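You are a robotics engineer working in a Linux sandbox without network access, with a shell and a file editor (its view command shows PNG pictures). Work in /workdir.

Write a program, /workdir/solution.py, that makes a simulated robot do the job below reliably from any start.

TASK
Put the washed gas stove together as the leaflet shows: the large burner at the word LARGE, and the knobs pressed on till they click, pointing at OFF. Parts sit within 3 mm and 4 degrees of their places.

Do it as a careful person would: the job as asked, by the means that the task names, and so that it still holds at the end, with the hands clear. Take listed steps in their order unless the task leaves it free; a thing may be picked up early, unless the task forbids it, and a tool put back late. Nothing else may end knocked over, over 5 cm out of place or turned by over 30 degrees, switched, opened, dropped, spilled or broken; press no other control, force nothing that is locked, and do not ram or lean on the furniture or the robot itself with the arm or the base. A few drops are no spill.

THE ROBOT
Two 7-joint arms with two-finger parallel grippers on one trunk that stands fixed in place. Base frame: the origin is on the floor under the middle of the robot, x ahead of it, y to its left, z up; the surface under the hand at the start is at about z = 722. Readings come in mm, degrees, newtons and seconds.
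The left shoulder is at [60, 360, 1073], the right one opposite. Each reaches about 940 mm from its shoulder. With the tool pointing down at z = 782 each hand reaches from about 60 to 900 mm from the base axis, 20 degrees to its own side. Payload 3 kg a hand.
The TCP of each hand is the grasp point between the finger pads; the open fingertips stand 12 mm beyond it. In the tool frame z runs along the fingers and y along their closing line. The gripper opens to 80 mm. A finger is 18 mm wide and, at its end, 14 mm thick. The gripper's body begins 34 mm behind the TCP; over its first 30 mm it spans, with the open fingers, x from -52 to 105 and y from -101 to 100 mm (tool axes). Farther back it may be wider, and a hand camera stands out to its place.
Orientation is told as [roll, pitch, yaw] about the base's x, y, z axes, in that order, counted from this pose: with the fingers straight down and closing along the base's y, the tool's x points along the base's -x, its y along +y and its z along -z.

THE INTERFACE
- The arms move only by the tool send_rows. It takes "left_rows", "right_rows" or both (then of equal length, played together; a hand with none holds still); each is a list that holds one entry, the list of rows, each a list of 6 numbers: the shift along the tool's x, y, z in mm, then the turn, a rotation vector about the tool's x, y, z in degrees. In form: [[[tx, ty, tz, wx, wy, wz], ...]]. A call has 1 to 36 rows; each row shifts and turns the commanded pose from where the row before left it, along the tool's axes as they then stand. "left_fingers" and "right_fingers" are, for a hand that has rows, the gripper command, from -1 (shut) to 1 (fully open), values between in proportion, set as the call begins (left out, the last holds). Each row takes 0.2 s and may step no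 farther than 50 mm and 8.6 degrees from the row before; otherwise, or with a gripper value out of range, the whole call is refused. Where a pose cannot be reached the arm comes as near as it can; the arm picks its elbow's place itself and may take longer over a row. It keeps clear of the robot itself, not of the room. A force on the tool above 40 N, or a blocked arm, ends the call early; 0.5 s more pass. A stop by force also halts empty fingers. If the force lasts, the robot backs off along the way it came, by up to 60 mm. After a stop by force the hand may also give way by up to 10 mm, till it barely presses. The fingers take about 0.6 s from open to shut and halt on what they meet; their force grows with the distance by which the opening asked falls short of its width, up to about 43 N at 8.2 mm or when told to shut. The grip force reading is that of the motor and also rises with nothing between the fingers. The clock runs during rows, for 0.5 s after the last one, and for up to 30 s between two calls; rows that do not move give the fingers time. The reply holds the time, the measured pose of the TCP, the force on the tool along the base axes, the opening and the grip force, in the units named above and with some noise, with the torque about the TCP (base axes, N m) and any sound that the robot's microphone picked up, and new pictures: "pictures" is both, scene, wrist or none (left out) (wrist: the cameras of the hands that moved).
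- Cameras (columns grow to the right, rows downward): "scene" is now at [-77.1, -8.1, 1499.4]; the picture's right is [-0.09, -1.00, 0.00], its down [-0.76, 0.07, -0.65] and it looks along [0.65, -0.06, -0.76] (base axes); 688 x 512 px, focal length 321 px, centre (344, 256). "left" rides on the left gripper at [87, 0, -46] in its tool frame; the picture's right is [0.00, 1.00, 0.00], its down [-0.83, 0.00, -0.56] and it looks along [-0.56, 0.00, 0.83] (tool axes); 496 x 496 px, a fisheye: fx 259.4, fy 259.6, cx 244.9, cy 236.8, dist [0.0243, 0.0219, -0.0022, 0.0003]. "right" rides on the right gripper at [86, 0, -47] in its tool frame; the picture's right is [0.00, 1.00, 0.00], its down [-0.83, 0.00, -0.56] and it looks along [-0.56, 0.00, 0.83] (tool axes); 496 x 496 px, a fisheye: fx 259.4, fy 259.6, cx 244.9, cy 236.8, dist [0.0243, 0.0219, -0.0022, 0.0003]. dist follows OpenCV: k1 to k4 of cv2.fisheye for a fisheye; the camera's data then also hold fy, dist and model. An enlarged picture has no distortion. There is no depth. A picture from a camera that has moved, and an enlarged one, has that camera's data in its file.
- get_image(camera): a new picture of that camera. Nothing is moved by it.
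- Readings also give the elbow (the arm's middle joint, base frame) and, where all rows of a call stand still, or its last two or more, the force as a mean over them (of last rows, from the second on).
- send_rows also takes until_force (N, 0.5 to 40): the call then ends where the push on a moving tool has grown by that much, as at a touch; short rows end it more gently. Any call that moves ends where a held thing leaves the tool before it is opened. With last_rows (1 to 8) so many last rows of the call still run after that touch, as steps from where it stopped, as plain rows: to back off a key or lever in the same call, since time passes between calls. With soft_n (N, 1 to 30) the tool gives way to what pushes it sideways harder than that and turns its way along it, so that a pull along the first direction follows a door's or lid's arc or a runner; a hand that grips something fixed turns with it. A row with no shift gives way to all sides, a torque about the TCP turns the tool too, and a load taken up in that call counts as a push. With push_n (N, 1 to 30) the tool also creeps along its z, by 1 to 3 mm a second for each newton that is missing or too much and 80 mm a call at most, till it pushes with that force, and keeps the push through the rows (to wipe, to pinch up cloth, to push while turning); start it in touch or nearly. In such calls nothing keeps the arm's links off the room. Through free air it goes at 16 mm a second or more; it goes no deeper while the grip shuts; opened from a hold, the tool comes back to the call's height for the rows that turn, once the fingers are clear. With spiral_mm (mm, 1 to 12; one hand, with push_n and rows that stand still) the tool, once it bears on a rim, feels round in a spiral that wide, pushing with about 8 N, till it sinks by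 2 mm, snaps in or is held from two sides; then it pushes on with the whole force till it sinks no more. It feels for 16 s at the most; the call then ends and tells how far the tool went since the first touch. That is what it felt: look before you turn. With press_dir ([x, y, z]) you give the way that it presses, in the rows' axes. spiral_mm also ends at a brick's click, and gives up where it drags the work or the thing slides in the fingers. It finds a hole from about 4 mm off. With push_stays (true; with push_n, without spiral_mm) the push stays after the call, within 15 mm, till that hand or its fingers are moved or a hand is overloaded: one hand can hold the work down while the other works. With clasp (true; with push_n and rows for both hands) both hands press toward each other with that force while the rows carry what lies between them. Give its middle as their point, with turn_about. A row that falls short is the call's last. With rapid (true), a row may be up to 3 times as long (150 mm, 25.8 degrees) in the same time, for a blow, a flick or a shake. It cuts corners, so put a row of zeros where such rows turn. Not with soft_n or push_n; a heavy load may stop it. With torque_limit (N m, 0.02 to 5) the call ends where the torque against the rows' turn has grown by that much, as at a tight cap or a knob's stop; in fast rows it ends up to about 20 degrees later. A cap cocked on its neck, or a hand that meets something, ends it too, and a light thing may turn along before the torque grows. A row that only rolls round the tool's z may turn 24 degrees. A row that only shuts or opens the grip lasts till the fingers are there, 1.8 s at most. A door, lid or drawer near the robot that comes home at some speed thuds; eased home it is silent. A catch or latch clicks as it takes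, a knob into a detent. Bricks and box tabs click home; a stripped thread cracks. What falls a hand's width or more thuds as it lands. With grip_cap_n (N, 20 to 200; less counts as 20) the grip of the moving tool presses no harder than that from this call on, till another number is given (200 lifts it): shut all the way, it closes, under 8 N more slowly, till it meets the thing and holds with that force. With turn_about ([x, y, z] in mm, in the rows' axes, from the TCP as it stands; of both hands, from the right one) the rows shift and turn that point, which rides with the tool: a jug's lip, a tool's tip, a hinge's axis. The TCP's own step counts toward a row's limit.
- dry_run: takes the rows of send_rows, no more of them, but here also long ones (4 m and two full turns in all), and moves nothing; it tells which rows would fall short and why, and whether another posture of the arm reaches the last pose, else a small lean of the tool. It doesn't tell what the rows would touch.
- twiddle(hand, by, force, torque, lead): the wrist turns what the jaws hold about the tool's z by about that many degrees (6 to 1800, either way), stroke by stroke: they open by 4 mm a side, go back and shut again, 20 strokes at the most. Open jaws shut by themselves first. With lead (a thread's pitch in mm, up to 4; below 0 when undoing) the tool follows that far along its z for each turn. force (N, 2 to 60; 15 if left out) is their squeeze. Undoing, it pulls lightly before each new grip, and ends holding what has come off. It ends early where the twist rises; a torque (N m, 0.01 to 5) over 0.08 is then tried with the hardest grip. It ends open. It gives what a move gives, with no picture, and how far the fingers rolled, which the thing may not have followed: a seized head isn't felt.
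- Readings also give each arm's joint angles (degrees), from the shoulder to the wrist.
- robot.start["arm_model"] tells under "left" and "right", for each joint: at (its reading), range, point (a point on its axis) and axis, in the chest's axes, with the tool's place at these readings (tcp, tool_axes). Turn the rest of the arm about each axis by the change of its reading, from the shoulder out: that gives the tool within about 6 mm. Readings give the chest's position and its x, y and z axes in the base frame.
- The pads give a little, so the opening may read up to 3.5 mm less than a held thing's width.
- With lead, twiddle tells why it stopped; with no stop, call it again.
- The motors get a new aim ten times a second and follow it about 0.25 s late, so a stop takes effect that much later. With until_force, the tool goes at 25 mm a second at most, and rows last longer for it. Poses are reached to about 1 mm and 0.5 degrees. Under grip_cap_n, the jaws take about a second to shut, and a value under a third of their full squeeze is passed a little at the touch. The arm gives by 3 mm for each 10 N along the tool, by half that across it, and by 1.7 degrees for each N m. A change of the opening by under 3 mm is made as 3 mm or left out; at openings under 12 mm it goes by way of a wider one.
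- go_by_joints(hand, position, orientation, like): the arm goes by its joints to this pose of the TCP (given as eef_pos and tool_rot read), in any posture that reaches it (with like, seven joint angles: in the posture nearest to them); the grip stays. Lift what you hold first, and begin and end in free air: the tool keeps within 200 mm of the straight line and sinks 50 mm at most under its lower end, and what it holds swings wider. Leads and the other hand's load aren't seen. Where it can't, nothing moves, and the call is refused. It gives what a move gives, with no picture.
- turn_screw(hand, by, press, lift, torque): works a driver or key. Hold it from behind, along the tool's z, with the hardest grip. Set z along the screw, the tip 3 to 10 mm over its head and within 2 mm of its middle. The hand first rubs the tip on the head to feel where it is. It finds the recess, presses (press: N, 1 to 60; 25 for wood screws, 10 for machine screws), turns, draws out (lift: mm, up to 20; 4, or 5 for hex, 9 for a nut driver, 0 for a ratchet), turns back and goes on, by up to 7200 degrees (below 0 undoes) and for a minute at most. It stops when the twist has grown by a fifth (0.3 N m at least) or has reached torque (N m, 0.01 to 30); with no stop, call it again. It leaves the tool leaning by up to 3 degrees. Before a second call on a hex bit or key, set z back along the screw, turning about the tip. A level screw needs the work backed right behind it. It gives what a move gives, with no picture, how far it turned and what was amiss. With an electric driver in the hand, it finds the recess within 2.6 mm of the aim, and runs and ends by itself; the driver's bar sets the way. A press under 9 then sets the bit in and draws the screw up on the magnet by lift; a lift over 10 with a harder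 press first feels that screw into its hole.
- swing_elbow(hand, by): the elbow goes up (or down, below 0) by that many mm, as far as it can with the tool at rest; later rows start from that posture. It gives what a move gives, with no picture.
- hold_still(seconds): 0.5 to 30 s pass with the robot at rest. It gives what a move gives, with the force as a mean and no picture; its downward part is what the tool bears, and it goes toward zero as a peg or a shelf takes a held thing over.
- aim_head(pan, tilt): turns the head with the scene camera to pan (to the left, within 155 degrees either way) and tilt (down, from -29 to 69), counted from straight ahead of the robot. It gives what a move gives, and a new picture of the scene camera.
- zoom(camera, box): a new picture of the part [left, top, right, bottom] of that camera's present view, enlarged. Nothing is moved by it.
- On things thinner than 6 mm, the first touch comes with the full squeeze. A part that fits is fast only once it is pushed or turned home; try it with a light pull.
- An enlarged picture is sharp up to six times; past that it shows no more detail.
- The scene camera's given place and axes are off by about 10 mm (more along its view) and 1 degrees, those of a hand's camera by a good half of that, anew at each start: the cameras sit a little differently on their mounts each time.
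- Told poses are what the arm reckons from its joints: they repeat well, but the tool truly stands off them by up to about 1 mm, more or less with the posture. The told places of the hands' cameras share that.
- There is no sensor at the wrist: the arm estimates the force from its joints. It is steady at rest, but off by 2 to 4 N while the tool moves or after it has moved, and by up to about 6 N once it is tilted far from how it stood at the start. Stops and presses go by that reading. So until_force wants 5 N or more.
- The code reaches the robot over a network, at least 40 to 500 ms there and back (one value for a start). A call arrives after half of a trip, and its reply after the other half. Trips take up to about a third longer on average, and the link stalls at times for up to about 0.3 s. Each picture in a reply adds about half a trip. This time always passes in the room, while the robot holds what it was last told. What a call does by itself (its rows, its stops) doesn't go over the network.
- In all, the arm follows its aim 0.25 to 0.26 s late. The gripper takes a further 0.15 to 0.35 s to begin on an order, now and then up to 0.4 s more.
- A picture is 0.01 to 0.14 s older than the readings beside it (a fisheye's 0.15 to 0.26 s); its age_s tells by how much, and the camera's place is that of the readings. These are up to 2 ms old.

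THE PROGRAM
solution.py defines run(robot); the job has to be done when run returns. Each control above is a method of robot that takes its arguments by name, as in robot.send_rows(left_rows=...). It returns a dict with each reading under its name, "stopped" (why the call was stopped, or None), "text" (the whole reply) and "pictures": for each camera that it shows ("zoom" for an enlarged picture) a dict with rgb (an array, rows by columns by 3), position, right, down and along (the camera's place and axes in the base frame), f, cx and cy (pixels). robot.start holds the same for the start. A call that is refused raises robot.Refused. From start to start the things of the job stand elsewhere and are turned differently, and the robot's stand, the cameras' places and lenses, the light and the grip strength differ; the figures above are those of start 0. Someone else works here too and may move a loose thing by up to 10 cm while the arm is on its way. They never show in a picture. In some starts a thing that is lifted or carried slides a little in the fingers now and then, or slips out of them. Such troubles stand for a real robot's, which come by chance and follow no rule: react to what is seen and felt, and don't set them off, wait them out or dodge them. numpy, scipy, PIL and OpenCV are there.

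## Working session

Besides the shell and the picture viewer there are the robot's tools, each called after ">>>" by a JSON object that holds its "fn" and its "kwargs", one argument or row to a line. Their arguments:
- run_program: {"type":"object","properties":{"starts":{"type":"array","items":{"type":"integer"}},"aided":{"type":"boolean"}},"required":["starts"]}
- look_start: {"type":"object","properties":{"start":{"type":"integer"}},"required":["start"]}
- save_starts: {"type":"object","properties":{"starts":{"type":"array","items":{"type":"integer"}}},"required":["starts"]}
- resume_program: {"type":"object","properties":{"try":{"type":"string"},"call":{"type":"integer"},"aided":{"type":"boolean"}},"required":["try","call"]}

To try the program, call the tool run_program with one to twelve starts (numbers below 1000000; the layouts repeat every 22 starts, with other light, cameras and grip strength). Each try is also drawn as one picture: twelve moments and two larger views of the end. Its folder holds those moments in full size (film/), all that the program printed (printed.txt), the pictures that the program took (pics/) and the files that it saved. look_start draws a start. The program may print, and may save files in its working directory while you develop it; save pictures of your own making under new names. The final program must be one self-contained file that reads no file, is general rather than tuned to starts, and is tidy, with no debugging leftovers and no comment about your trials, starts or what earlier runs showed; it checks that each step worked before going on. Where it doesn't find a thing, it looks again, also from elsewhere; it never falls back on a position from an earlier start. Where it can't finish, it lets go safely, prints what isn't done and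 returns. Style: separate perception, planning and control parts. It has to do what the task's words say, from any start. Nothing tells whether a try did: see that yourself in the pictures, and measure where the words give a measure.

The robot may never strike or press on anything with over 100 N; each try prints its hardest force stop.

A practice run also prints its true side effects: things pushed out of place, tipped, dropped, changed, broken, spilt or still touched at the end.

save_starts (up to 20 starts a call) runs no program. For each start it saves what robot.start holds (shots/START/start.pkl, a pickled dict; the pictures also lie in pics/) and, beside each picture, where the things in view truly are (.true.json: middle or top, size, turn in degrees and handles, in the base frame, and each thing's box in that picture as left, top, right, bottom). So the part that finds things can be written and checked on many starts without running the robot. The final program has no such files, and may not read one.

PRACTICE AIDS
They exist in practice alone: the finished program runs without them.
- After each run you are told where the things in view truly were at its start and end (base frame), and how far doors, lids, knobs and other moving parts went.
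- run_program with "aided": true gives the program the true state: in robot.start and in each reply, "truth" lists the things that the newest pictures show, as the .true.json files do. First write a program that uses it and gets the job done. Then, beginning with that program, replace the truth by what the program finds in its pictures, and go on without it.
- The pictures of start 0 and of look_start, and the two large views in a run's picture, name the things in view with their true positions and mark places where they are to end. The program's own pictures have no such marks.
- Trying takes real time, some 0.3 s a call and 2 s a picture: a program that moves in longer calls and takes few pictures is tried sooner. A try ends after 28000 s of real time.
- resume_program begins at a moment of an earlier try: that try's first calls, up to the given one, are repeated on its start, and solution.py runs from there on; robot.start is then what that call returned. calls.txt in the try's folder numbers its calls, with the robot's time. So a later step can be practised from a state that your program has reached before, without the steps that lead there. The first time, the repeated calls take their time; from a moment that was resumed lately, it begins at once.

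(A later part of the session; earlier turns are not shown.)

```bash
cd /workdir && cat src/a_geometry.py src/b_models.py
```

```text
"""Puts the gas stove together in the order of its leaflet.

Lengths are in mm, angles in degrees, poses are 4 x 4 matrices in the base frame.
The file has five parts: geometry and models, perception, planning, control, and the job.
"""
import contextlib
import copy
import functools
import itertools
from collections import Counter
from dataclasses import dataclass, field, replace

import cv2
import numpy as np
from scipy.optimize import least_squares
from scipy.spatial.transform import Rotation

# ======================================================================================
# Geometry
# ======================================================================================

X, Y, Z = np.eye(3)
TOOL_DOWN = np.diag([-1.0, 1.0, -1.0, 1.0])


def shift(x=0.0, y=0.0, z=0.0):
    pose = np.eye(4)
    pose[:3, 3] = x, y, z
    return pose


def turn(vector):
    pose = np.eye(4)
    pose[:3, :3] = cv2.Rodrigues(np.radians(np.asarray(vector, float)))[0]
    return pose


def turn_vector(pose):
    return Rotation.from_matrix(pose[:3, :3]).as_rotvec(degrees=True)


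def inverse(pose):
    return np.linalg.inv(pose)


def place_of(pose):
    return pose[:3, 3].copy()


def transform(pose, points):
    return np.asarray(points, float) @ pose[:3, :3].T + pose[:3, 3]


def nudged(pose, change):
    """The pose shifted along and turned about its own axes."""
    return pose @ shift(*change[:3]) @ turn(change[3:])


def length(vectors):
    return np.sqrt(np.einsum("...i,...i", vectors, vectors))


def unit(vectors):
    return vectors / np.maximum(length(vectors), 1e-9)[..., None]


def wrapped(angle, period=360.0):
    return (angle + period / 2) % period - period / 2


def heading(vector):
    return np.degrees(np.arctan2(vector[1], vector[0]))


def direction(angle):
    angle = np.radians(angle)
    return np.stack([np.cos(angle), np.sin(angle), np.zeros_like(angle)], -1)


def lean_of(pose):
    """The level rotation vector that takes the vertical to the pose's z axis."""
    axis = np.cross(Z, pose[:3, 2])
    return unit(axis) * np.degrees(np.arctan2(length(axis), pose[2, 2]))


def tilt_of(pose):
    return np.degrees(np.arccos(np.clip(pose[2, 2], -1, 1)))


def yaw_of(pose):
    return heading((turn(-lean_of(pose)) @ pose)[:3, 0])


def level_pose(place, yaw):
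    return shift(*place) @ turn(Z * yaw)


def apart(pose, other):
    """The level distance between two poses."""
    return length(pose[:2, 3] - other[:2, 3])


def span(half, step):
    count = int(np.ceil(half / step - 1e-9))
    return np.arange(-count, count + 1) * step


class Box:
    def __init__(self, low, high, pose=np.eye(4)):
        low, high = np.array(low, float), np.array(high, float)
        self.half = np.abs(high - low) / 2
        self.pose = pose @ shift(*(low + high) / 2)
        self.to_local = inverse(self.pose)
        self.size = length(self.half)

    def moved(self, pose):
        return Box(-self.half, self.half, pose @ self.pose)

    def distance(self, points):
        beyond = np.abs(transform(self.to_local, points)) - self.half
        return length(np.maximum(beyond, 0)) + np.minimum(beyond.max(-1), 0)

    def first_hit(self, eye, points):
        """Where each ray from the eye meets the box: 1 at its point, infinite for a miss."""
        start = transform(self.to_local, eye)
        rays = transform(self.to_local, points) - start + 1e-9
        bounds = np.stack([(-self.half - start) / rays, (self.half - start) / rays])
        enter, leave = bounds.min(0).max(-1), bounds.max(0).min(-1)
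        return np.where((enter < leave) & (enter > 0), enter, np.inf)

    def edges(self):
        corners = np.array(list(itertools.product((-1, 1), repeat=3)))
        return [transform(self.pose, np.array(pair) * self.half)
                for pair in itertools.combinations(corners, 2) if (pair[0] != pair[1]).sum() == 1]

    def skin(self, step):
        """Points spread over the faces."""
        axes = [np.linspace(-half, half, int(np.ceil(2 * half / step)) + 1) for half in self.half]
        points = np.stack(np.meshgrid(*axes), -1).reshape(-1, 3)
        return transform(self.pose, points[np.isclose(np.abs(points), self.half).any(1)])


class Drum:
    """A cylinder or tube about the z axis of a pose."""

    def __init__(self, radius, low, high, pose=np.eye(4), bore=0.0):
        self.radius, self.low, self.high, self.pose, self.bore = radius, low, high, pose, bore
        self.to_local = inverse(pose)
        self.size = np.hypot(radius, max(-low, high))

    def moved(self, pose):
        return Drum(self.radius, self.low, self.high, pose @ self.pose, self.bore)

    def distance(self, points):
        local = transform(self.to_local, points)
        radius = length(local[..., :2])
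        across = np.maximum(radius - self.radius, self.bore - radius if self.bore else -np.inf)
        along = np.maximum(self.low - local[..., 2], local[..., 2] - self.high)
        inside = np.minimum(np.maximum(across, along), 0)
        return np.hypot(np.maximum(across, 0), np.maximum(along, 0)) + inside

    def skin(self, step):
        """Points spread over the wall and the lower face."""
        heights = np.linspace(self.low, self.high, int(np.ceil((self.high - self.low) / step)) + 1)
        rims = [(self.radius, height) for height in heights]
        rims += [(radius, self.low) for radius in np.arange(self.bore or step, self.radius, step)]
        return transform(self.pose, np.vstack([circle(*rim, step)[0] for rim in rims]))


class Lathe:
    """A surface of revolution about the z axis of a pose, from (radius, height) corners."""

    def __init__(self, profile, pose=np.eye(4)):
        self.profile, self.pose = np.array(profile, float), pose
        self.to_local = inverse(pose)

    def moved(self, pose):
        return Lathe(self.profile, pose @ self.pose)

    def first_hit(self, eye, points):
        """Where each ray from the eye meets the surface: 1 at its point, infinite for a miss."""
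        start = transform(self.to_local, eye)
        rays = transform(self.to_local, points) - start + 1e-9
        (radius, height), (widening, rise) = self.profile[:-1].T, np.diff(self.profile, axis=0).T
        first, onward = (height - start[2]) / rays[:, 2:], rise / rays[:, 2:]
        at = start[:2] + first[..., None] * rays[:, None, :2]
        way = onward[..., None] * rays[:, None, :2]
        square = (way ** 2).sum(-1) - widening ** 2 + 1e-12
        linear = (at * way).sum(-1) - radius * widening
        root = linear ** 2 - square * ((at ** 2).sum(-1) - radius ** 2)
        share = (np.array([-1, 1])[:, None, None] * np.sqrt(np.abs(root)) - linear) / square
        hit = first + share * onward
        return np.where((root > 0) & (share >= 0) & (share <= 1) & (hit > 0), hit, np.inf).min((0, 2))


def circle(radius, height, step):
    """Points and tangents along a level circle."""
    angles = np.linspace(0, 360, max(12, int(2 * np.pi * radius / step)), endpoint=False)
    return direction(angles) * radius + Z * height, direction(angles + 90)


def stroke(start, end, step):
    """Points and tangents along a straight edge, short of its corners."""
    start, end = np.array(start, float), np.array(end, float)
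    shares = np.linspace(0.2, 0.8, max(2, int(0.6 * length(end - start) / step) + 1))
    return start + np.outer(shares, end - start), np.tile(unit(end - start), (len(shares), 1))


def first_hit(solids, eye, points):
    hits = [solid.first_hit(eye, points) for solid in solids]
    return np.min(hits, axis=0) if hits else np.full(len(points), np.inf)


def clearance(points, solids, ample=40.0):
    """The least distance from the points to the solids, up to an ample one."""
    middle = points.mean(0)
    reach = length(points - middle).max() + ample
    return min([ample, *(solid.distance(points).min() for solid in solids
                         if length(solid.pose[:3, 3] - middle) < reach + solid.size)])


class Shape:
    """What a camera can see of a thing: its edges, and the solids that may hide them.

    Of a black thing only the outline counts.
    """

    def __init__(self, edges, solids, black=False):
        self.points = np.vstack([points for points, _ in edges])
        self.tangents = np.vstack([tangents for _, tangents in edges])
        self.solids, self.black = solids, black

    def moved(self, pose):
        edge = transform(pose, self.points), self.tangents @ pose[:3, :3].T
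        return Shape([edge], [solid.moved(pose) for solid in self.solids], self.black)


def joined(shapes):
    return Shape([(shape.points, shape.tangents) for shape in shapes],
                 [solid for shape in shapes for solid in shape.solids])


# ======================================================================================
# Models of the parts, the stove and the hands
# ======================================================================================


def round_shape(profile, rims, black=False):
    """A turned thing; rims are the corners of its profile that show as edges."""
    edges = [circle(*profile[rim], np.clip(profile[rim][0] / 9, 0.8, 6)) for rim in rims]
    return Shape(edges, [Lathe(profile)], black)


def polygon_edges(corners, step):
    return [stroke(corners[index - 1], corner, step) for index, corner in enumerate(corners)]


def box_edges(boxes, step):
    return [stroke(*ends, step) for box in boxes for ends in box.edges() if length(ends[1] - ends[0]) > 8]


@dataclass(eq=False)
class Kind:
    """A sort of part. Its frame lies in the middle of its foot, with z up."""
    name: str
    shape: Shape
    radius: float
    height: float
    circles: list           # (radius, height) of the circles by which it is spotted
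    colour: str
    face: tuple             # (radius, height) of a circle that shows the colour
    grip_width: float
    grip_floor: float       # height of the fingertips in the grip
    seat_height: float      # height of its foot over the stove top once it is in place
    engagement: float       # length of the last stretch down, along which it is guided
    symmetry: float = 0.0   # the turn after which it is the same again; 0 if it is round
    solids: list = None

    def __post_init__(self):
        self.solids = self.solids or [Drum(self.radius, 0, self.height)]
        self.skin = np.vstack([solid.skin(10) for solid in self.solids])

    def all_round(self):
        """Its shape with the edges that show from any side."""
        body, *boxes = self.shape.solids
        turned = round_shape(body.profile, np.flatnonzero(body.profile[:-1, 0]))
        return Shape([(turned.points, turned.tangents), *box_edges(boxes, self.radius / 15)], self.shape.solids,
                     self.colour == "black")


def drip_pan():
    profile = [(72.6, 0), (76.5, 9), (74.5, 9), (72.5, 3), (27, 3), (27, 14), (21.6, 14), (21.6, 1.2),
               (22.8, 0), (72.6, 0)]
    solids = [Drum(76.5, 0, 9, bore=72.5), Drum(73, 0, 3), Drum(27, 0, 14)]
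    return Kind("drip pan", round_shape(profile, range(1, 8)), 76.5, 14, [(75.5, 9), (21.6, 15)],
                "steel", (50, 3), grip_width=53, grip_floor=4.5, seat_height=0, engagement=16,
                solids=solids)


def burner_base(size, radius):
    profile = [(0, 0), (15, 0), (15, 14), (radius - 5, 14), (radius, 21), (radius, 33), (radius - 4.05, 33),
               (radius - 5.05, 32), (radius - 5.05, 27), (11, 27.2), (0, 27.2)]
    return Kind(f"{size} burner base", round_shape(profile, range(4, 10)), radius, 33,
                [(radius, 33), (radius - 5, 33), (11, 27)], "steel", (16, 27),
                grip_width=2 * radius, grip_floor=19, seat_height=2, engagement=14)


def flame_ring(size, radius):
    profile = [(12.5, 0), (radius - 5.7, 0), (radius - 5.7, 5), (radius, 5), (radius, 15.1),
               (radius - 1.9, 17), (13.5, 17), (12.5, 16), (12.5, 0)]
    return Kind(f"{size} flame ring", round_shape(profile, range(3, 9)), radius, 17,
                [(radius, 15), (12.5, 15)], "brass", (19, 17),
                grip_width=2 * radius, grip_floor=6, seat_height=30, engagement=5,
                solids=[Drum(radius, 0, 17, bore=12.5)])


def burner_cap(size, radius):
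    profile = [(0, 0), (11.7, 0), (11.7, 8), (radius, 8), (radius, 15.1), (radius - 4, 16.5), (0, 16.5)]
    return Kind(f"{size} burner cap", round_shape(profile, (3, 4)), radius, 16.5, [(radius, 15)],
                "black", (radius - 5, 16), grip_width=2 * radius, grip_floor=7.5, seat_height=39,
                engagement=8)


def pan_support():
    ring = round_shape([(70, 0), (70, 9), (63.4, 9), (63.4, 0), (70, 0)], range(4))
    prongs = [Box(low, high, turn(Z * angle)) for angle in (0, 90, 180, 270)
              for low, high in (((38.4, -2.3, 46.5), (68.3, 2.3, 62)), ((61.8, -2.3, 8), (68.3, 2.3, 48)))]
    shape = Shape([(ring.points, ring.tangents), *box_edges(prongs, 4)], [*ring.solids, *prongs], black=True)
    return Kind("pan support", shape, 70, 62, [(70, 5), (63.4, 5)], "black", (66.7, 8), grip_width=5,
                grip_floor=45, seat_height=3, engagement=6, symmetry=90,
                solids=[Drum(70, 0, 9, bore=63.4), *prongs])


def stove_knob():
    """The knob's white mark points along x."""
    body = round_shape([(0, 0), (19, 0), (19, 7), (16.9, 15), (0, 15)], (1, 3))
    mark = polygon_edges([(2.2, -1.7, 29.3), (15.9, -1.7, 29.3), (15.9, 1.7, 29.3), (2.2, 1.7, 29.3)], 0.6)
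    ridges = [stroke((-17, side, 28.6), (17, side, 28.6), 2) for side in (-5.8, 5.8)]
    shape = Shape([(body.points, body.tangents), *mark, *ridges],
                  [*body.solids, Box((-16.8, -5.8, 15), (16.8, 5.8, 28.6))])
    return Kind("knob", shape, 19, 29, [(18.3, 9)], "black", (12, 15), grip_width=12, grip_floor=17,
                seat_height=2, engagement=14, symmetry=360)


PAN, SUPPORT, KNOB = drip_pan(), pan_support(), stove_knob()
BASES = burner_base("large", 34), burner_base("small", 27)
RINGS = flame_ring("large", 34), flame_ring("small", 27)
CAPS = burner_cap("large", 30), burner_cap("small", 23)
KINDS = PAN, *BASES, *RINGS, *CAPS, SUPPORT, KNOB

# The stove's frame lies in the middle of its top; x leads from the knobs to their OFF marks.
STOVE_HEIGHT = 72.0
STOVE_HALF = np.array([154.0, 279.0])
STOVE_BODY = [Box((*-STOVE_HALF, -STOVE_HEIGHT), (*STOVE_HALF, 0)), Box((150, -250, -55), (185, -215, -25))]
BURNERS = [shift(-20, 190), shift(65, 0), shift(-20, -190)]
BURNER_WORDS = [burner @ shift(-86.5) for burner in BURNERS]
SPINDLES = [shift(-112, 65), shift(-112, 0), shift(-112, -65)]
SOCKET = round_shape([(21, 0), (21, 15), (20, 16), (16.9, 16), (15.7, 14.8), (15.7, 0.3), (0, 0.3)], range(5))
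SPINDLE = joined([round_shape([(12, 0), (11, 2), (3, 2), (3, 15), (2, 16), (0, 16)], (1, 3)),
                  Shape(polygon_edges([(21.6, 0, 0.4), (28.4, 3.3, 0.4), (28.4, -3.3, 0.4)], 0.5), [])])
STOVE_FITTINGS = joined([SOCKET.moved(pose) for pose in BURNERS] + [SPINDLE.moved(pose) for pose in SPINDLES])
STOVE_CORNERS = [(*(STOVE_HALF * signs), 0) for signs in ((1, 1), (1, -1), (-1, -1), (-1, 1))]
STOVE = joined([STOVE_FITTINGS, Shape(polygon_edges(STOVE_CORNERS, 1.5), [])])
ROUGH_TABLE_HEIGHT = 722.0

LEAFLET_LEAN = 30.0
LEAFLET = Box((0, -215, -40), (315, 215, 0))

SHOULDERS = {"left": np.array([60.0, 360.0, 1073.0]), "right": np.array([60.0, -360.0, 1073.0])}
SIDES = {"left": 1, "right": -1}
OTHER = {"left": "right", "right": "left"}
FULL_OPENING = 80.0
FINGERTIP = 12.0
HAND_BODY = [Box((-18, -102, -110), (18, 102, -34)), Box((-53, -17, -83), (-18, 17, -45)),
             Box((-14, -14, -14), (14, 14, 14), shift(92, 0, -65) @ turn(-34 * Y))]


def finger_boxes(opening):
    gap = opening / 2
    return [Box((-half, side * (gap + inner), back), (half, side * (gap + outer), front))
            for side in (-1, 1)
            for half, inner, outer, back, front in ((9, 0, 14, -6, FINGERTIP), (10, 8, 20, -15, -6),
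                                                    (11, 12, 26, -34, -15))]


def hand_blinds(tool, opening):
    """The parts of a hand that block its own camera's view."""
    return [Box(-box.half - 0.8, box.half + 0.8, tool @ box.pose) for box in HAND_BODY[:1] + finger_boxes(opening)]


@dataclass(eq=False)
class Part:
    kind: Kind
    pose: np.ndarray = None     # where it was last known to be
    lost: bool = True
    clicked: bool = False
    misses: list = field(default_factory=list)      # poses of the tool in which taking it has failed

    def solids(self):
        return [solid.moved(self.pose) for solid in self.kind.solids]


@dataclass(eq=False)
class Seat:
    """A place on the stove for one part, with the thing that guides the part there."""
    kind: Kind
    name: str
    local: np.ndarray           # the part's pose in the stove's frame
    guide: Shape
    guide_local: np.ndarray
    below: "Seat" = None        # the seat that has to be filled first
    part: Part = None


def leaflet_steps(large_burner):
    """The seats of each step of the leaflet."""
    names = "left", "middle", "right"
    steps, below = [], [None] * 3
    for sizes in ((PAN, PAN), BASES, RINGS, CAPS, (SUPPORT, SUPPORT)):
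        step = []
        for index, burner in enumerate(BURNERS):
            kind = sizes[index != large_burner]
            local = burner @ level_pose(Z * kind.seat_height, 45 if kind is SUPPORT else 0)
            if sizes in (RINGS, CAPS):
                guide = below[index].kind.shape, below[index].local
            else:
                guide = PAN.shape if kind is SUPPORT else SOCKET, burner
            step.append(Seat(kind, f"{names[index]} burner", local, *guide, below[index]))
        steps.append(step)
        below = step
    steps.append([Seat(KNOB, f"{name} spindle", spindle @ shift(z=KNOB.seat_height), SPINDLE, spindle)
                  for name, spindle in zip(names, SPINDLES)])
    return steps


@dataclass
class World:
    """What is known of the things on the table."""
    stove: np.ndarray = None
    leaflet: Box = None
    parts: list = field(default_factory=list)
    seats: list = field(default_factory=list)
    extent: np.ndarray = None   # an outline within which there is table

    @property
    def table(self):
        return self.stove[2, 3] - STOVE_HEIGHT

    def top(self, *parts):
        """The height of the tallest thing, the leaflet and the given parts aside."""
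        return max([self.stove[2, 3] + 16, *(part.pose[2, 3] + part.kind.height for part in self.others(*parts))])

    def over_stove(self, places, margin=0.0):
        return (np.abs(transform(inverse(self.stove), places)[..., :2]) < STOVE_HALF - margin).all(-1)

    def floor_under(self, places):
        return self.table + STOVE_HEIGHT * self.over_stove(places)

    def grounded(self, pose):
        """The upright pose on the table or the stove's top under this one."""
        return level_pose((*pose[:2, 3], self.floor_under(place_of(pose))), yaw_of(pose))

    def askew(self, part):
        """Whether the part rests in any other way than upright on the table or on the stove's top."""
        return tilt_of(part.pose) > 2.5 or abs(part.pose[2, 3] - self.floor_under(place_of(part.pose))) > 2.5

    def loose_parts(self):
        return [part for part in self.parts if all(seat.part is not part for seat in self.seats)]

    def furniture(self):
        return [box.moved(self.stove) for box in STOVE_BODY] + ([self.leaflet] if self.leaflet else [])

    def others(self, *parts):
        return [other for other in self.parts if other not in parts and other.pose is not None]

    def obstacles(self, *parts):
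        """Everything on the table but the given parts."""
        fittings = [Drum(21, -16, 16, self.stove @ pose) for pose in BURNERS]
        fittings += [Drum(4, -16, 16, self.stove @ pose) for pose in SPINDLES]
        return self.furniture() + fittings + [solid for other in self.others(*parts) for solid in other.solids()]

    def cover(self, pose, part=None):
        """What may hide something at the pose from a camera."""
        near = [other for other in self.others(part) if apart(other.pose, pose) < other.kind.radius + 110]
        return self.furniture() + [solid.moved(other.pose) for other in near
                                   for solid in other.kind.shape.solids]
```

```bash
cd /workdir && cat src/c_view.py
```

```text
# ======================================================================================
# Perception
# ======================================================================================


class View:
    """A picture with its camera's geometry and the parts of the hand that block it."""

    def __init__(self, picture, mount_error=np.eye(4), blinds=()):
        axes = np.array([picture["right"], picture["down"], picture["along"]], float).T
        self.told_pose = shift(*picture["position"])
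        self.told_pose[:3, :3] = Rotation.from_matrix(axes).as_matrix()
        self.pose = self.told_pose @ mount_error
        self.blinds = list(blinds)
        self.bend = picture.get("dist")
        self.focal = np.array([picture["f"], picture.get("fy", picture["f"])], float)
        self.centre = np.array([picture["cx"], picture["cy"]], float) - 0.5
        self.image = cv2.GaussianBlur(np.asarray(picture["rgb"], np.float32), (0, 0), 0.8)
        self.size = np.array(self.image.shape[1::-1])
        self.light = np.percentile(self.image[::4, ::4], 75)
        self.tint, self.ignored, self.edge_fields = None, False, {}

    @property
    def eye(self):
        return self.pose[:3, 3]

    def project(self, points, camera=None):
        local = transform(inverse(self.pose if camera is None else camera), points)
        if self.bend is None:
            return self.centre + self.focal * local[..., :2] / np.maximum(local[..., 2:], 1e-3)
        angle = np.arctan2(length(local[..., :2]), local[..., 2])
        radius = angle * np.polyval([*self.bend[::-1], 1], angle ** 2)
        return self.centre + self.focal * unit(local[..., :2]) * radius[..., None]

    def shows(self, pixels, border=3):
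        within = ((pixels >= border) & (pixels <= self.size - 1 - border)).all(-1)
        if self.bend is None:
            return within
        return within & (length(pixels - self.centre) < 1.05 * self.focal[0])

    def sees(self, points, solids=()):
        """Which points lie in the picture with nothing before them."""
        slack = 0.4 / length(points - self.eye)
        free = first_hit([*self.blinds, *solids], self.eye, points) > 1 - slack
        return free & self.shows(self.project(points))

    def sample(self, pixels, image=None):
        pixels = np.asarray(pixels, np.float32)
        return cv2.remap(self.image if image is None else image, pixels, None, cv2.INTER_LINEAR)

    def edges(self, blur):
        blur = round(2 * blur) / 2
        if blur not in self.edge_fields:
            self.edge_fields[blur] = edge_field(self.image, blur, self.ignored)
        return self.edge_fields[blur]

    def narrowed(self, colour, known):
        """The same view, blind to the edges of a known shape and to those that don't border on the colour."""
        mask = np.zeros(self.image.shape[:2], np.uint8)
        dashes = self.project(known.points[:, None] + np.array([[-3], [3]]) * known.tangents[:, None])
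        cv2.polylines(mask, np.rint(dashes[self.shows(dashes).all(1)]).astype(np.int32), False, 1, 3)
        view = copy.copy(self)
        view.tint = tinted(self.image, self.light, colour).astype(np.float32)
        view.ignored, view.edge_fields = (mask > 0) | (cv2.dilate(view.tint, np.ones((7, 7))) == 0), {}
        return view

    def colours(self, points):
        return self.sample(self.project(points)[None])[0]


def redness(colours):
    red, green, blue = np.moveaxis(colours, -1, 0)
    return (red - green - np.abs(green - blue)) / (red + green + 20)


def brassy(colours):
    _, green, blue = np.moveaxis(colours, -1, 0)
    return (green - blue) / (green + blue + 10) > 0.22


def tinted(colours, light, colour):
    """Which colours may be those of a brass, black or steel part."""
    possible = (redness(colours) < 0.1) & (brassy(colours) == (colour == "brass"))
    return possible & (colours.max(-1) < 0.66 * light) if colour == "black" else possible


def plane_grid(pose, half_x, half_y, step):
    """Points on the x-y plane of a pose, in rows of equal y."""
    xs, ys = np.meshgrid(span(half_x, step), span(half_y, step))
    return transform(pose, np.stack([xs, ys, np.zeros_like(xs)], -1))


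def edge_field(image, blur, ignored=False):
    """An image's edges as vectors of doubled angle, spread over so many pixels."""
    across, down = cv2.Sobel(image, cv2.CV_32F, 1, 0) / 8, cv2.Sobel(image, cv2.CV_32F, 0, 1) / 8
    xx, yy, xy = (across ** 2).sum(-1), (down ** 2).sum(-1), (across * down).sum(-1)
    grain = max(1.5, 2.5 * np.sqrt(np.median(xx + yy)))
    thin = cv2.Canny((across * 32).astype(np.int16), (down * 32).astype(np.int16),
                     16 * grain, 24 * grain, L2gradient=True) > 0
    thin &= np.logical_not(ignored)
    vectors = np.dstack([xx - yy, 2 * xy]) * (thin / (xx + yy + grain ** 2))[..., None]
    return cv2.GaussianBlur(vectors.astype(np.float32), (0, 0), blur) * np.float32(2.5 * blur)


@dataclass
class Sighting:
    """A shape laid over pictures, with the edges that were found for it."""
    pose: np.ndarray
    agreement: float = 0.0      # the share of the shape's edge points that met an edge
    points: np.ndarray = None
    pixels: np.ndarray = None
    normals: np.ndarray = None
    clarity: float = 0.0        # how strong the pictures' edges are along the shape's

    @property
    def merit(self):
        return self.agreement + self.clarity


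def best_of(sightings):
    return max(sightings, key=lambda seen: seen.merit)


def visible_edges(view, shape, pose, cover):
    """The shape's edge points and tangents, in its own frame, that the view can see."""
    placed = shape.moved(pose)
    keep = view.sees(placed.points, [*placed.solids, *cover])
    if shape.black:
        aside = 0.7 * unit(np.cross(placed.points - view.eye, placed.tangents))
        sides = [placed.points + aside, placed.points - aside]
        keep &= np.any([np.isinf(first_hit(placed.solids, view.eye, side)) for side in sides], axis=0)
    return shape.points[keep], shape.tangents[keep]


def drawn(view, pose, points, tangents):
    """The pixels of edge points and the edges' normals in the picture."""
    pixels = view.project(transform(pose, points))
    along = unit(view.project(transform(pose, points + 0.1 * tangents)) - pixels)
    return pixels, along[:, ::-1] * [1, -1]


def pixels_per_mm(view, point):
    aside = unit(np.cross(point - view.eye, view.pose[:3, 1]))
    return length(view.project(point + aside) - view.project(point))


def edge_scores(view, shape, pose, offsets, step, cover):
    """How well the shape runs along the view's edges when it is shifted by each offset."""
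    points, tangents = visible_edges(view, shape, pose, cover)
    if len(points) < 12:
        return np.zeros(len(offsets))
    every = len(points) // 150 + 1
    points, tangents = points[::every], tangents[::every]
    nx, ny = drawn(view, pose, points, tangents)[1].T
    edges = view.edges(np.clip(0.6 * step * pixels_per_mm(view, place_of(pose)), 1, 12))
    values = view.sample(view.project(transform(pose, points) + offsets[:, None]), edges)
    return np.minimum(values[..., 0] * (nx * nx - ny * ny) + values[..., 1] * 2 * nx * ny, 1).mean(1)


def sweep(views, shape, poses, offsets, step, cover):
    """Shifts each pose by the offset that suits it best; gives (score, pose), the best first."""
    found = []
    for pose in poses:
        scores = np.mean([edge_scores(view, shape, pose, offsets, step, cover) for view in views], axis=0)
        found.append((scores.max(), shift(*offsets[scores.argmax()]) @ pose))
    return sorted(found, key=lambda entry: -entry[0])


def nearest_edges(view, pixels, normals, reach):
    """For each pixel, how far along its normal the nearest clear edge lies, and if there is one."""
    steps = span(reach + 1.5, 0.5)
    line = pixels[:, None] + steps[:, None] * normals[:, None]
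    along = (normals[:, ::-1] * [1, -1])[:, None]
    colours = np.mean([view.sample(line + side * along) for side in (-1.5, 0, 1.5)], axis=0)
    slope = length(colours[:, 3:] - colours[:, :-3]) / 1.5
    before, here, after = slope[:, :-2], slope[:, 1:-1], slope[:, 2:]
    peak = (here >= before) & (here > after) & (here > 1.5)
    offsets = steps[2:-3] + 0.25 + 0.25 * (before - after) / np.minimum(before - 2 * here + after, -1e-6)
    merit = peak * here / (here + 10) * np.exp(-0.5 * (steps[2:-3] / (0.7 * reach)) ** 2)
    rows, best = np.arange(len(pixels)), merit.argmax(1)
    return np.where(peak[rows, best], offsets[rows, best], 0), peak[rows, best]


def match_edges(view, pose, points, tangents, reach):
    """For each edge point, the picture's nearest edge and how a change of the pose moves the point toward it."""
    pixels, normals = drawn(view, pose, points, tangents)
    offsets, found = nearest_edges(view, pixels, normals, reach)
    moves = [view.project(transform(nudged(pose, 0.1 * change), points)) - pixels for change in np.eye(6)]
    slopes = 10 * (np.array(moves) * normals).sum(-1).T
    return points, pixels + offsets[:, None] * normals, normals, offsets, found, slopes


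def refine(views, shape, pose, slack, cover=()):
    """Lays the shape onto the pictures' edges.

    The slack tells how far the pose may stray along and about its own axes.
    """
    prior, stiffness = pose, np.diag(1 / np.maximum(slack, 1e-3) ** 2)
    for reach in (6, 4, 3, 2, 2):
        if reach >= 4:
            edges = [visible_edges(view, shape, pose, cover) for view in views]
        matches = [match_edges(view, pose, *edge, reach) for view, edge in zip(views, edges) if len(edge[0]) >= 12]
        if not matches:
            return Sighting(pose)
        points, pixels, normals, offsets, found, slopes = map(np.concatenate, zip(*matches))
        back = inverse(pose) @ prior
        pull = stiffness @ np.r_[place_of(back), turn_vector(back)]
        change = np.zeros(6)
        for _ in range(5):
            weights = found / (1 + ((offsets - slopes @ change) / (0.35 * reach)) ** 2) ** 2
            weighted = slopes.T * weights
            change = np.linalg.solve(weighted @ slopes + stiffness, weighted @ offsets + pull)
        pose = nudged(pose, change)
    tolerance = max(0.8, 0.35 * pixels_per_mm(views[0], place_of(pose)))
    good = found & (np.abs(offsets - slopes @ change) < tolerance)
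    return Sighting(pose, good.mean(), points[good], pixels[good], normals[good])


def lattice(axes, halves, steps):
    """All offsets along the axes, up to half a range either way."""
    spans = [span(half, step) for half, step in zip(halves, steps)]
    return np.stack(np.meshgrid(*spans), -1).reshape(-1, len(spans)) @ np.array(axes)


def locate(views, shape, guesses, scope, slack, cover=(), depth=0.0, plane=(X, Y)):
    """Finds a shape near one of the guessed poses.

    It is sought within scope along the plane's axes, and within depth along the first view's line of sight.
    """
    middle, eye = place_of(guesses[0]), views[0].eye
    axes = [*plane, unit(middle - eye)]
    finest = 1.5 / pixels_per_mm(views[0], middle)
    stretch = 0.7 * length(middle - eye) / length(shape.points - shape.points.mean(0)).max()
    stretch = max(stretch, 1.5) if len(views) == 1 else 1.5
    step = max(scope / 10, finest)
    while True:
        offsets = lattice(axes, (scope, scope, depth), (step, step, step * stretch))
        found = sweep(views, shape, guesses, offsets, step, cover)[:3]
        guesses = [pose for _, pose in found]
        if step <= finest:
            return best_of(replace(refine(views, shape, pose, slack, cover), clarity=score) for score, pose in found)
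        scope, depth = min(scope, 3 * step), min(depth, step * stretch)
        step = max(step / 3, finest)
```

```bash
cd /workdir && cat src/d_scene.py
```

```text
def spot_stove(view):
    """The rough pose of the stove from its red top, or None."""
    step = 4.0
    grid = plane_grid(shift(600, 0, ROUGH_TABLE_HEIGHT + STOVE_HEIGHT), 550, 900, step)
    red = (redness(view.sample(view.project(grid))) > 0.12).astype(np.uint8)
    red = cv2.morphologyEx(red, cv2.MORPH_OPEN, np.ones((5, 5), np.uint8))
    count, labels, stats, _ = cv2.connectedComponentsWithStats(red)
    if count < 2:
        return None
    top = grid[labels == 1 + stats[1:, cv2.CC_STAT_AREA].argmax()]
    middle, sides, angle = cv2.minAreaRect(top[:, :2].astype(np.float32))
    if np.abs(np.sort(sides) / (2 * STOVE_HALF) - 1).max() > 0.2:
        return None
    return level_pose((*middle, top[0, 2]), wrapped(angle + 90 * (sides[0] > sides[1]), 180))


def adjust(sightings, stove):
    """The stove's pose and each camera's error on its mount that explain all sightings of the stove.

    Each arm may stand a little off its told poses.
    """
    def unpack(values):
        pose = nudged(stove, [*values[:3], 0, 0, values[3]])
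        return pose, dict(zip(sightings, values[4:].reshape(-1, 9)))

    def misfit(values):
        pose, errors = unpack(values)
        terms = [values[:4] / [100, 100, 15, 10]]
        for hand, error in errors.items():
            terms.append(error / [6, 6, 8, 0.6, 0.6, 0.6, 0.4, 0.4, 0.2])
            for view, seen in sightings[hand].items():
                camera = shift(*error[6:]) @ nudged(view.told_pose, error[:6])
                points = transform(pose, seen.points)
                off = ((view.project(points, camera) - seen.pixels) * seen.normals).sum(1)
                terms.append(off / (0.06 * pixels_per_mm(view, points.mean(0)) + 0.08) / np.sqrt(len(off)))
        return np.concatenate(terms)

    pose, errors = unpack(least_squares(misfit, np.zeros(4 + 9 * len(sightings)), method="lm").x)
    return pose, {hand: nudged(np.eye(4), error[:6]) for hand, error in errors.items()}


def likeness(first, second):
    first, second = first - first.mean(), second - second.mean()
    return (first * second).sum() / max(np.sqrt((first ** 2).sum() * (second ** 2).sum()), 1e-9)


def find_large_burner(view, stove):
    """The burner whose word is unlike the two that read SMALL, or None if the words aren't clear."""
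    words = []
    for word in BURNER_WORDS:
        pixels = view.project(plane_grid(stove @ word, 14, 38, 0.5))
        if not view.shows(pixels).all():
            return None
        green = view.sample(pixels)[..., 1]
        words.append(cv2.GaussianBlur(green, (0, 0), 1.5) - cv2.GaussianBlur(green, (0, 0), 5))
    alike = [cv2.matchTemplate(words[odd - 1], words[odd - 2][8:-8, 8:-8], cv2.TM_CCOEFF_NORMED).max()
             for odd in range(3)]
    _, second, best = np.sort(alike)
    return int(np.argmax(alike)) if best > 0.7 and best - second > 0.15 else None


def find_leaflet(views, stove):
    """The leaning sheet behind the stove: the plane on which two views agree about its red pictures."""
    def sheet(distance, yaw):
        return stove @ level_pose((distance, 0, -STOVE_HEIGHT), yaw) @ turn(Y * (LEAFLET_LEAN - 90))

    def prints(pose):
        grid = plane_grid(pose @ shift(100), 90, 450, 6)
        return [view.sample(view.project(grid), red) for view, red in zip(views, reds)]

    reds = [cv2.GaussianBlur(np.clip(redness(view.image) - 0.04, 0, 0.1), (0, 0), 1.5) for view in views]
    planes = [sheet(distance, yaw) for distance in range(220, 500, 5) for yaw in span(16, 2)]
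    pose = max(planes, key=lambda plane: likeness(*prints(plane)))
    if likeness(*prints(pose)) < 0.5:
        return None
    printed = np.minimum(np.max(prints(pose), axis=0).mean(1), 0.01)
    filling = np.convolve(printed, np.ones(65), "same")
    middle = span(450, 6)[filling > 0.995 * filling.max()].mean()
    return LEAFLET.moved(pose @ shift(y=middle))


def colour_doubt(view, kind, pose):
    """How much the colours of its upper faces speak against a part at this pose; glare may brighten black."""
    colour = np.median(view.colours(transform(pose, circle(*kind.face, 8)[0])), axis=0)
    bright = colour.mean() / view.light
    if brassy(colour) != (kind.colour == "brass") or colour[0] > 1.7 * colour[1] + 10:
        return np.inf
    return 0.35 * {"brass": False, "black": bright > 0.44, "steel": bright < 0.3}[kind.colour]


def circle_votes(edges, radius):
    """How well a circle of that many pixels about each pixel runs along edges."""
    xs, ys = np.meshgrid(span(radius + 2, 1), span(radius + 2, 1))
    weights = np.exp(-(np.hypot(xs, ys) - radius) ** 2)
    doubled = np.exp(2j * np.arctan2(ys, xs)) * weights / weights.sum()
    return cv2.filter2D(edges[..., 0], -1, doubled.real) + cv2.filter2D(edges[..., 1], -1, doubled.imag)


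def spot_circles(view, floor):
    """Each kind with the poses on a level floor at which the view shows its circles."""
    step = np.clip((view.eye[2] - floor) / 180, 1.2, 2)
    grid = plane_grid(shift(*view.eye[:2], floor), 220 * step, 220 * step, step)
    fields = {}
    for kind in KINDS:
        votes = 0
        for radius, level in kind.circles:
            if level not in fields:
                pixels = view.project(grid + Z * level)
                fields[level] = edge_field(view.sample(pixels), 1.0) * view.shows(pixels)[..., None]
            votes = votes + circle_votes(fields[level], radius / step) / len(kind.circles)
        for place in grid[(votes > 0.3) & (votes == cv2.dilate(votes, np.ones((15, 15))))]:
            yield kind, shift(*place)


def shown_share(view, kind, pose, cover):
    return view.sees(transform(pose, circle(*kind.circles[0], 6)[0]), cover).mean()


def fit_upright(view, kind, pose, cover, scope):
    """Fits a part that stands level near the pose."""
    guesses = [pose @ turn(Z * yaw) for yaw in np.arange(0, kind.symmetry or 1, 10)]
    return locate([view], kind.shape, guesses, scope, (10, 10, 0, 0, 0, 10 * bool(kind.symmetry)), cover)


def spot_parts(view, world):
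    """The loose parts that stand upright in the view, as (merit, kind, pose)."""
    fixed, cover = world.obstacles(*world.loose_parts()), world.furniture()
    known = [(part.kind, part.pose) for part in world.loose_parts() if not part.lost and not world.askew(part)]
    circles = [*spot_circles(view, world.table), *spot_circles(view, world.stove[2, 3])]
    for kind, pose in known + circles:
        sharpness = min(pixels_per_mm(view, place_of(pose)), 1)
        if (abs(world.floor_under(place_of(pose)) - pose[2, 3]) > 1 or sharpness < 0.5
                or kind is not SUPPORT and colour_doubt(view, kind, pose) > 1
                or shown_share(view, kind, pose, cover) < 0.5
                or clearance(transform(pose, kind.skin), fixed) < -2):
            continue
        seen = fit_upright(view, kind, pose, cover, max(4, kind.radius / 5))
        merit = seen.merit - colour_doubt(view, kind, seen.pose)
        if merit > 1.0:
            yield merit + sharpness + 0.1 * len(kind.circles), kind, seen.pose


def overlap(part, other):
    return (apart(part.pose, other.pose) < 15
            or clearance(transform(part.pose, part.kind.skin), other.solids()) < -2)


def in_plain_sight(view, world, part):
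    steep = unit(view.eye - place_of(part.pose))[2] > 0.6
    return steep and shown_share(view, part.kind, part.pose, world.cover(part.pose, part)) > 0.7


def take_stock(views, world):
    """Brings the places of the loose parts up to date; gives those that the views show."""
    found = []
    for _, kind, pose in sorted((entry for view in views for entry in spot_parts(view, world)),
                                key=lambda entry: -entry[0]):
        if not any(overlap(Part(kind, pose), thing) for thing in found):
            found.append(Part(kind, pose))
    unseen, seen = world.loose_parts(), []
    for part in unseen:
        part.lost = part.lost or any(in_plain_sight(view, world, part) for view in views)
    for moved in (False, True):
        for thing in list(found):
            alike = [part for part in unseen if part.kind is thing.kind
                     and (part.lost if moved else part.pose is not None and apart(part.pose, thing.pose) < 15)]
            if alike:
                part = min(alike, key=lambda one: np.inf if one.pose is None else apart(one.pose, thing.pose))
                part.pose, part.lost = thing.pose, False
                found.remove(thing)
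                unseen.remove(part)
                seen.append(part)
    return seen


def attitudes(kind, step):
    """Turns of a part that are spread evenly over all that it can take."""
    for tilt in np.arange(0, 181, step):
        for way in np.linspace(0, 360, max(1, round(360 * np.sin(np.radians(tilt)) / step)), endpoint=False):
            for yaw in np.arange(0, kind.symmetry or 1, 30 if kind is SUPPORT else 60):
                yield turn(tilt * direction(way)) @ turn(Z * yaw)


def strange_places(views, world, kind, centre):
    """The places round a centre at which all views show the most edges within the size of a part."""
    step, peaks = 3.0, []
    grid = plane_grid(shift(*centre[:2]), 330, 330, step)
    disc = cv2.getStructuringElement(cv2.MORPH_ELLIPSE, (2 * round(kind.radius / step) + 3,) * 2)
    nearness = 1 / (1 + length(grid[..., :2] - centre[:2]) / 200)
    for level in world.table + np.arange(15, 150, 25):
        counts = []
        for view in views:
            pixels, free = view.project(grid + Z * level), view.sees(grid + Z * level)
            edges, tint = (cv2.filter2D(view.sample(pixels, image) * free, -1, disc)
                           for image in (length(view.edges(1.5)), view.tint))
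            counts.append(edges * tint)
        votes = np.sort(counts, axis=0)[:2].mean(0) * nearness * (np.abs(level - world.floor_under(grid) - 40) < 35)
        best = (votes > 1) & (votes == cv2.dilate(votes, disc))
        peaks += zip(votes[best], grid[best] + Z * level)
    places = []
    for _, place in sorted(peaks, key=lambda peak: -peak[0]):
        if all(length(place - other) > kind.radius + 15 for other in places):
            places.append(place)
            yield place


def fit_freely(views, kind, place, cover):
    """Fits a part with its middle near a place, however it lies; gives the best few sightings."""
    foot = shift(z=-kind.height / 2)
    shape, step, angle = kind.all_round.moved(foot), max(kind.radius / 6, 4.5), 20.0
    poses = [shift(*place) @ attitude for attitude in attitudes(kind, angle)]
    found = sweep(views, shape, poses, step * lattice(np.eye(3), (3, 3, 4), (1, 1, 1)), step, cover)
    upright = [pose for _, pose in found if tilt_of(pose) < 90]
    overturned = [pose for _, pose in found if tilt_of(pose) > 90]
    axes = np.eye(3)[:3 if kind.symmetry else 2] * (1, 1, 2)
    for pose in upright[:2] + overturned[:2]:
        for share in (0.5, 0.25, 0.12):
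            poses = [pose @ turn(angle * share * change) for change in lattice(axes, [1] * len(axes), (1, 1, 1))]
            offsets = step * share * lattice(np.eye(3), (2, 2, 4), (1, 1, 1))
            score, pose = sweep(views, shape, poses, offsets, step * share, cover)[0]
        seen = refine(views, shape, pose, (5, 5, 5, 5, 5, 5 * bool(kind.symmetry)), cover)
        yield replace(seen, pose=seen.pose @ foot, clarity=score - 0.1 * (tilt_of(pose) > 90))


def can_rest(world, part, pose):
    """Whether the part would touch something at this pose, and sink into nothing."""
    points = transform(pose, part.kind.all_round.points)
    gap = min(clearance(points, world.obstacles(part)), points[:, 2].min() - world.table)
    return -4 < gap < 4


def narrowed(views, world, part):
    """The views with only those edges that may be the part's."""
    alike = [other.kind.shape.moved(other.pose) for other in world.others(part)
             if part.kind.colour in ("steel", other.kind.colour) or other.kind is PAN and part.kind is not SUPPORT]
    known = joined([STOVE.moved(world.stove), *alike])
    return [view.narrowed(part.kind.colour, known) for view in views]


def search(views, world, part, centre):
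    """Seeks a part that may lie in any way; gives the sighting that suits all views best."""
    views, best = narrowed(views, world, part), Sighting(part.pose)
    for place in itertools.islice(strange_places(views, world, part.kind, centre), 8):
        for seen in fit_freely(views, part.kind, place, world.cover(shift(*place), part)):
            if seen.merit > best.merit and can_rest(world, part, seen.pose):
                best = seen
        if best.merit > 1.05:
            break
    return best


def fit_held(view, kind, tool, hold):
    """Fits a part in the fingers, where it may have slid along the pads and turned between them."""
    closing = tool[:3, 1]
    plane = closing, unit(np.cross(closing, place_of(tool @ inverse(hold)) - view.eye))
    shape = kind.shape.moved(inverse(hold))
    best = Sighting(tool)
    for scope, swivel in ((3, 4), (14, 36)):
        if best.merit < 1.15:
            guesses = [tool @ turn(Y * angle) for angle in span(swivel, 4)]
            best = best_of([best, locate([view], shape, guesses, scope, (3, 1, 3, 1, 5, 1), (), scope, plane)])
    # A picture tells distance poorly, so a part that hasn't visibly slid is taken to be as deep as it was gripped.
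    firm = refine([view], shape, tool, (1, 1, 0, 0.1, 0.1, 1))
    if firm.agreement > best.agreement - 0.1 and abs((inverse(tool) @ firm.pose)[0, 3]) < 1:
        best.pose = firm.pose
    return replace(best, pose=best.pose @ inverse(hold))


def fit_guide(view, world, seat, part, held):
    """Fits the thing that guides a part into its seat, past that part at its held pose; gives the seat's pose."""
    pose = world.stove @ seat.guide_local
    cover = part.kind.shape.moved(held).solids
    if seat.guide is SOCKET or seat.kind is SUPPORT:
        cover += world.cover(pose, part)
    seen = locate([view], seat.guide, [pose], 4, (3, 3, 0.2, 0, 0, 0), cover)
    return replace(seen, pose=seen.pose @ inverse(seat.guide_local) @ seat.local)


def fit_resting(view, world, part):
    """Fits a part near its last pose."""
    slack = (3, 3, 1, 2, 2, 5 * bool(part.kind.symmetry))
    return locate([view], part.kind.shape, [part.pose], 4, slack, world.cover(part.pose, part))


def sits_in(pose, world, seat):
    miss = inverse(world.stove @ seat.local) @ pose
    turned = wrapped(yaw_of(miss), seat.kind.symmetry) if seat.kind.symmetry else 0
    return length(miss[:2, 3]) < 3 and abs(miss[2, 3]) < 2.8 and tilt_of(miss) < 3 and abs(turned) < 3


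def looks_seated(view, world, seat):
    seen = fit_resting(view, world, seat.part)
    return seen.merit > 0.95 and sits_in(seen.pose, world, seat)
```

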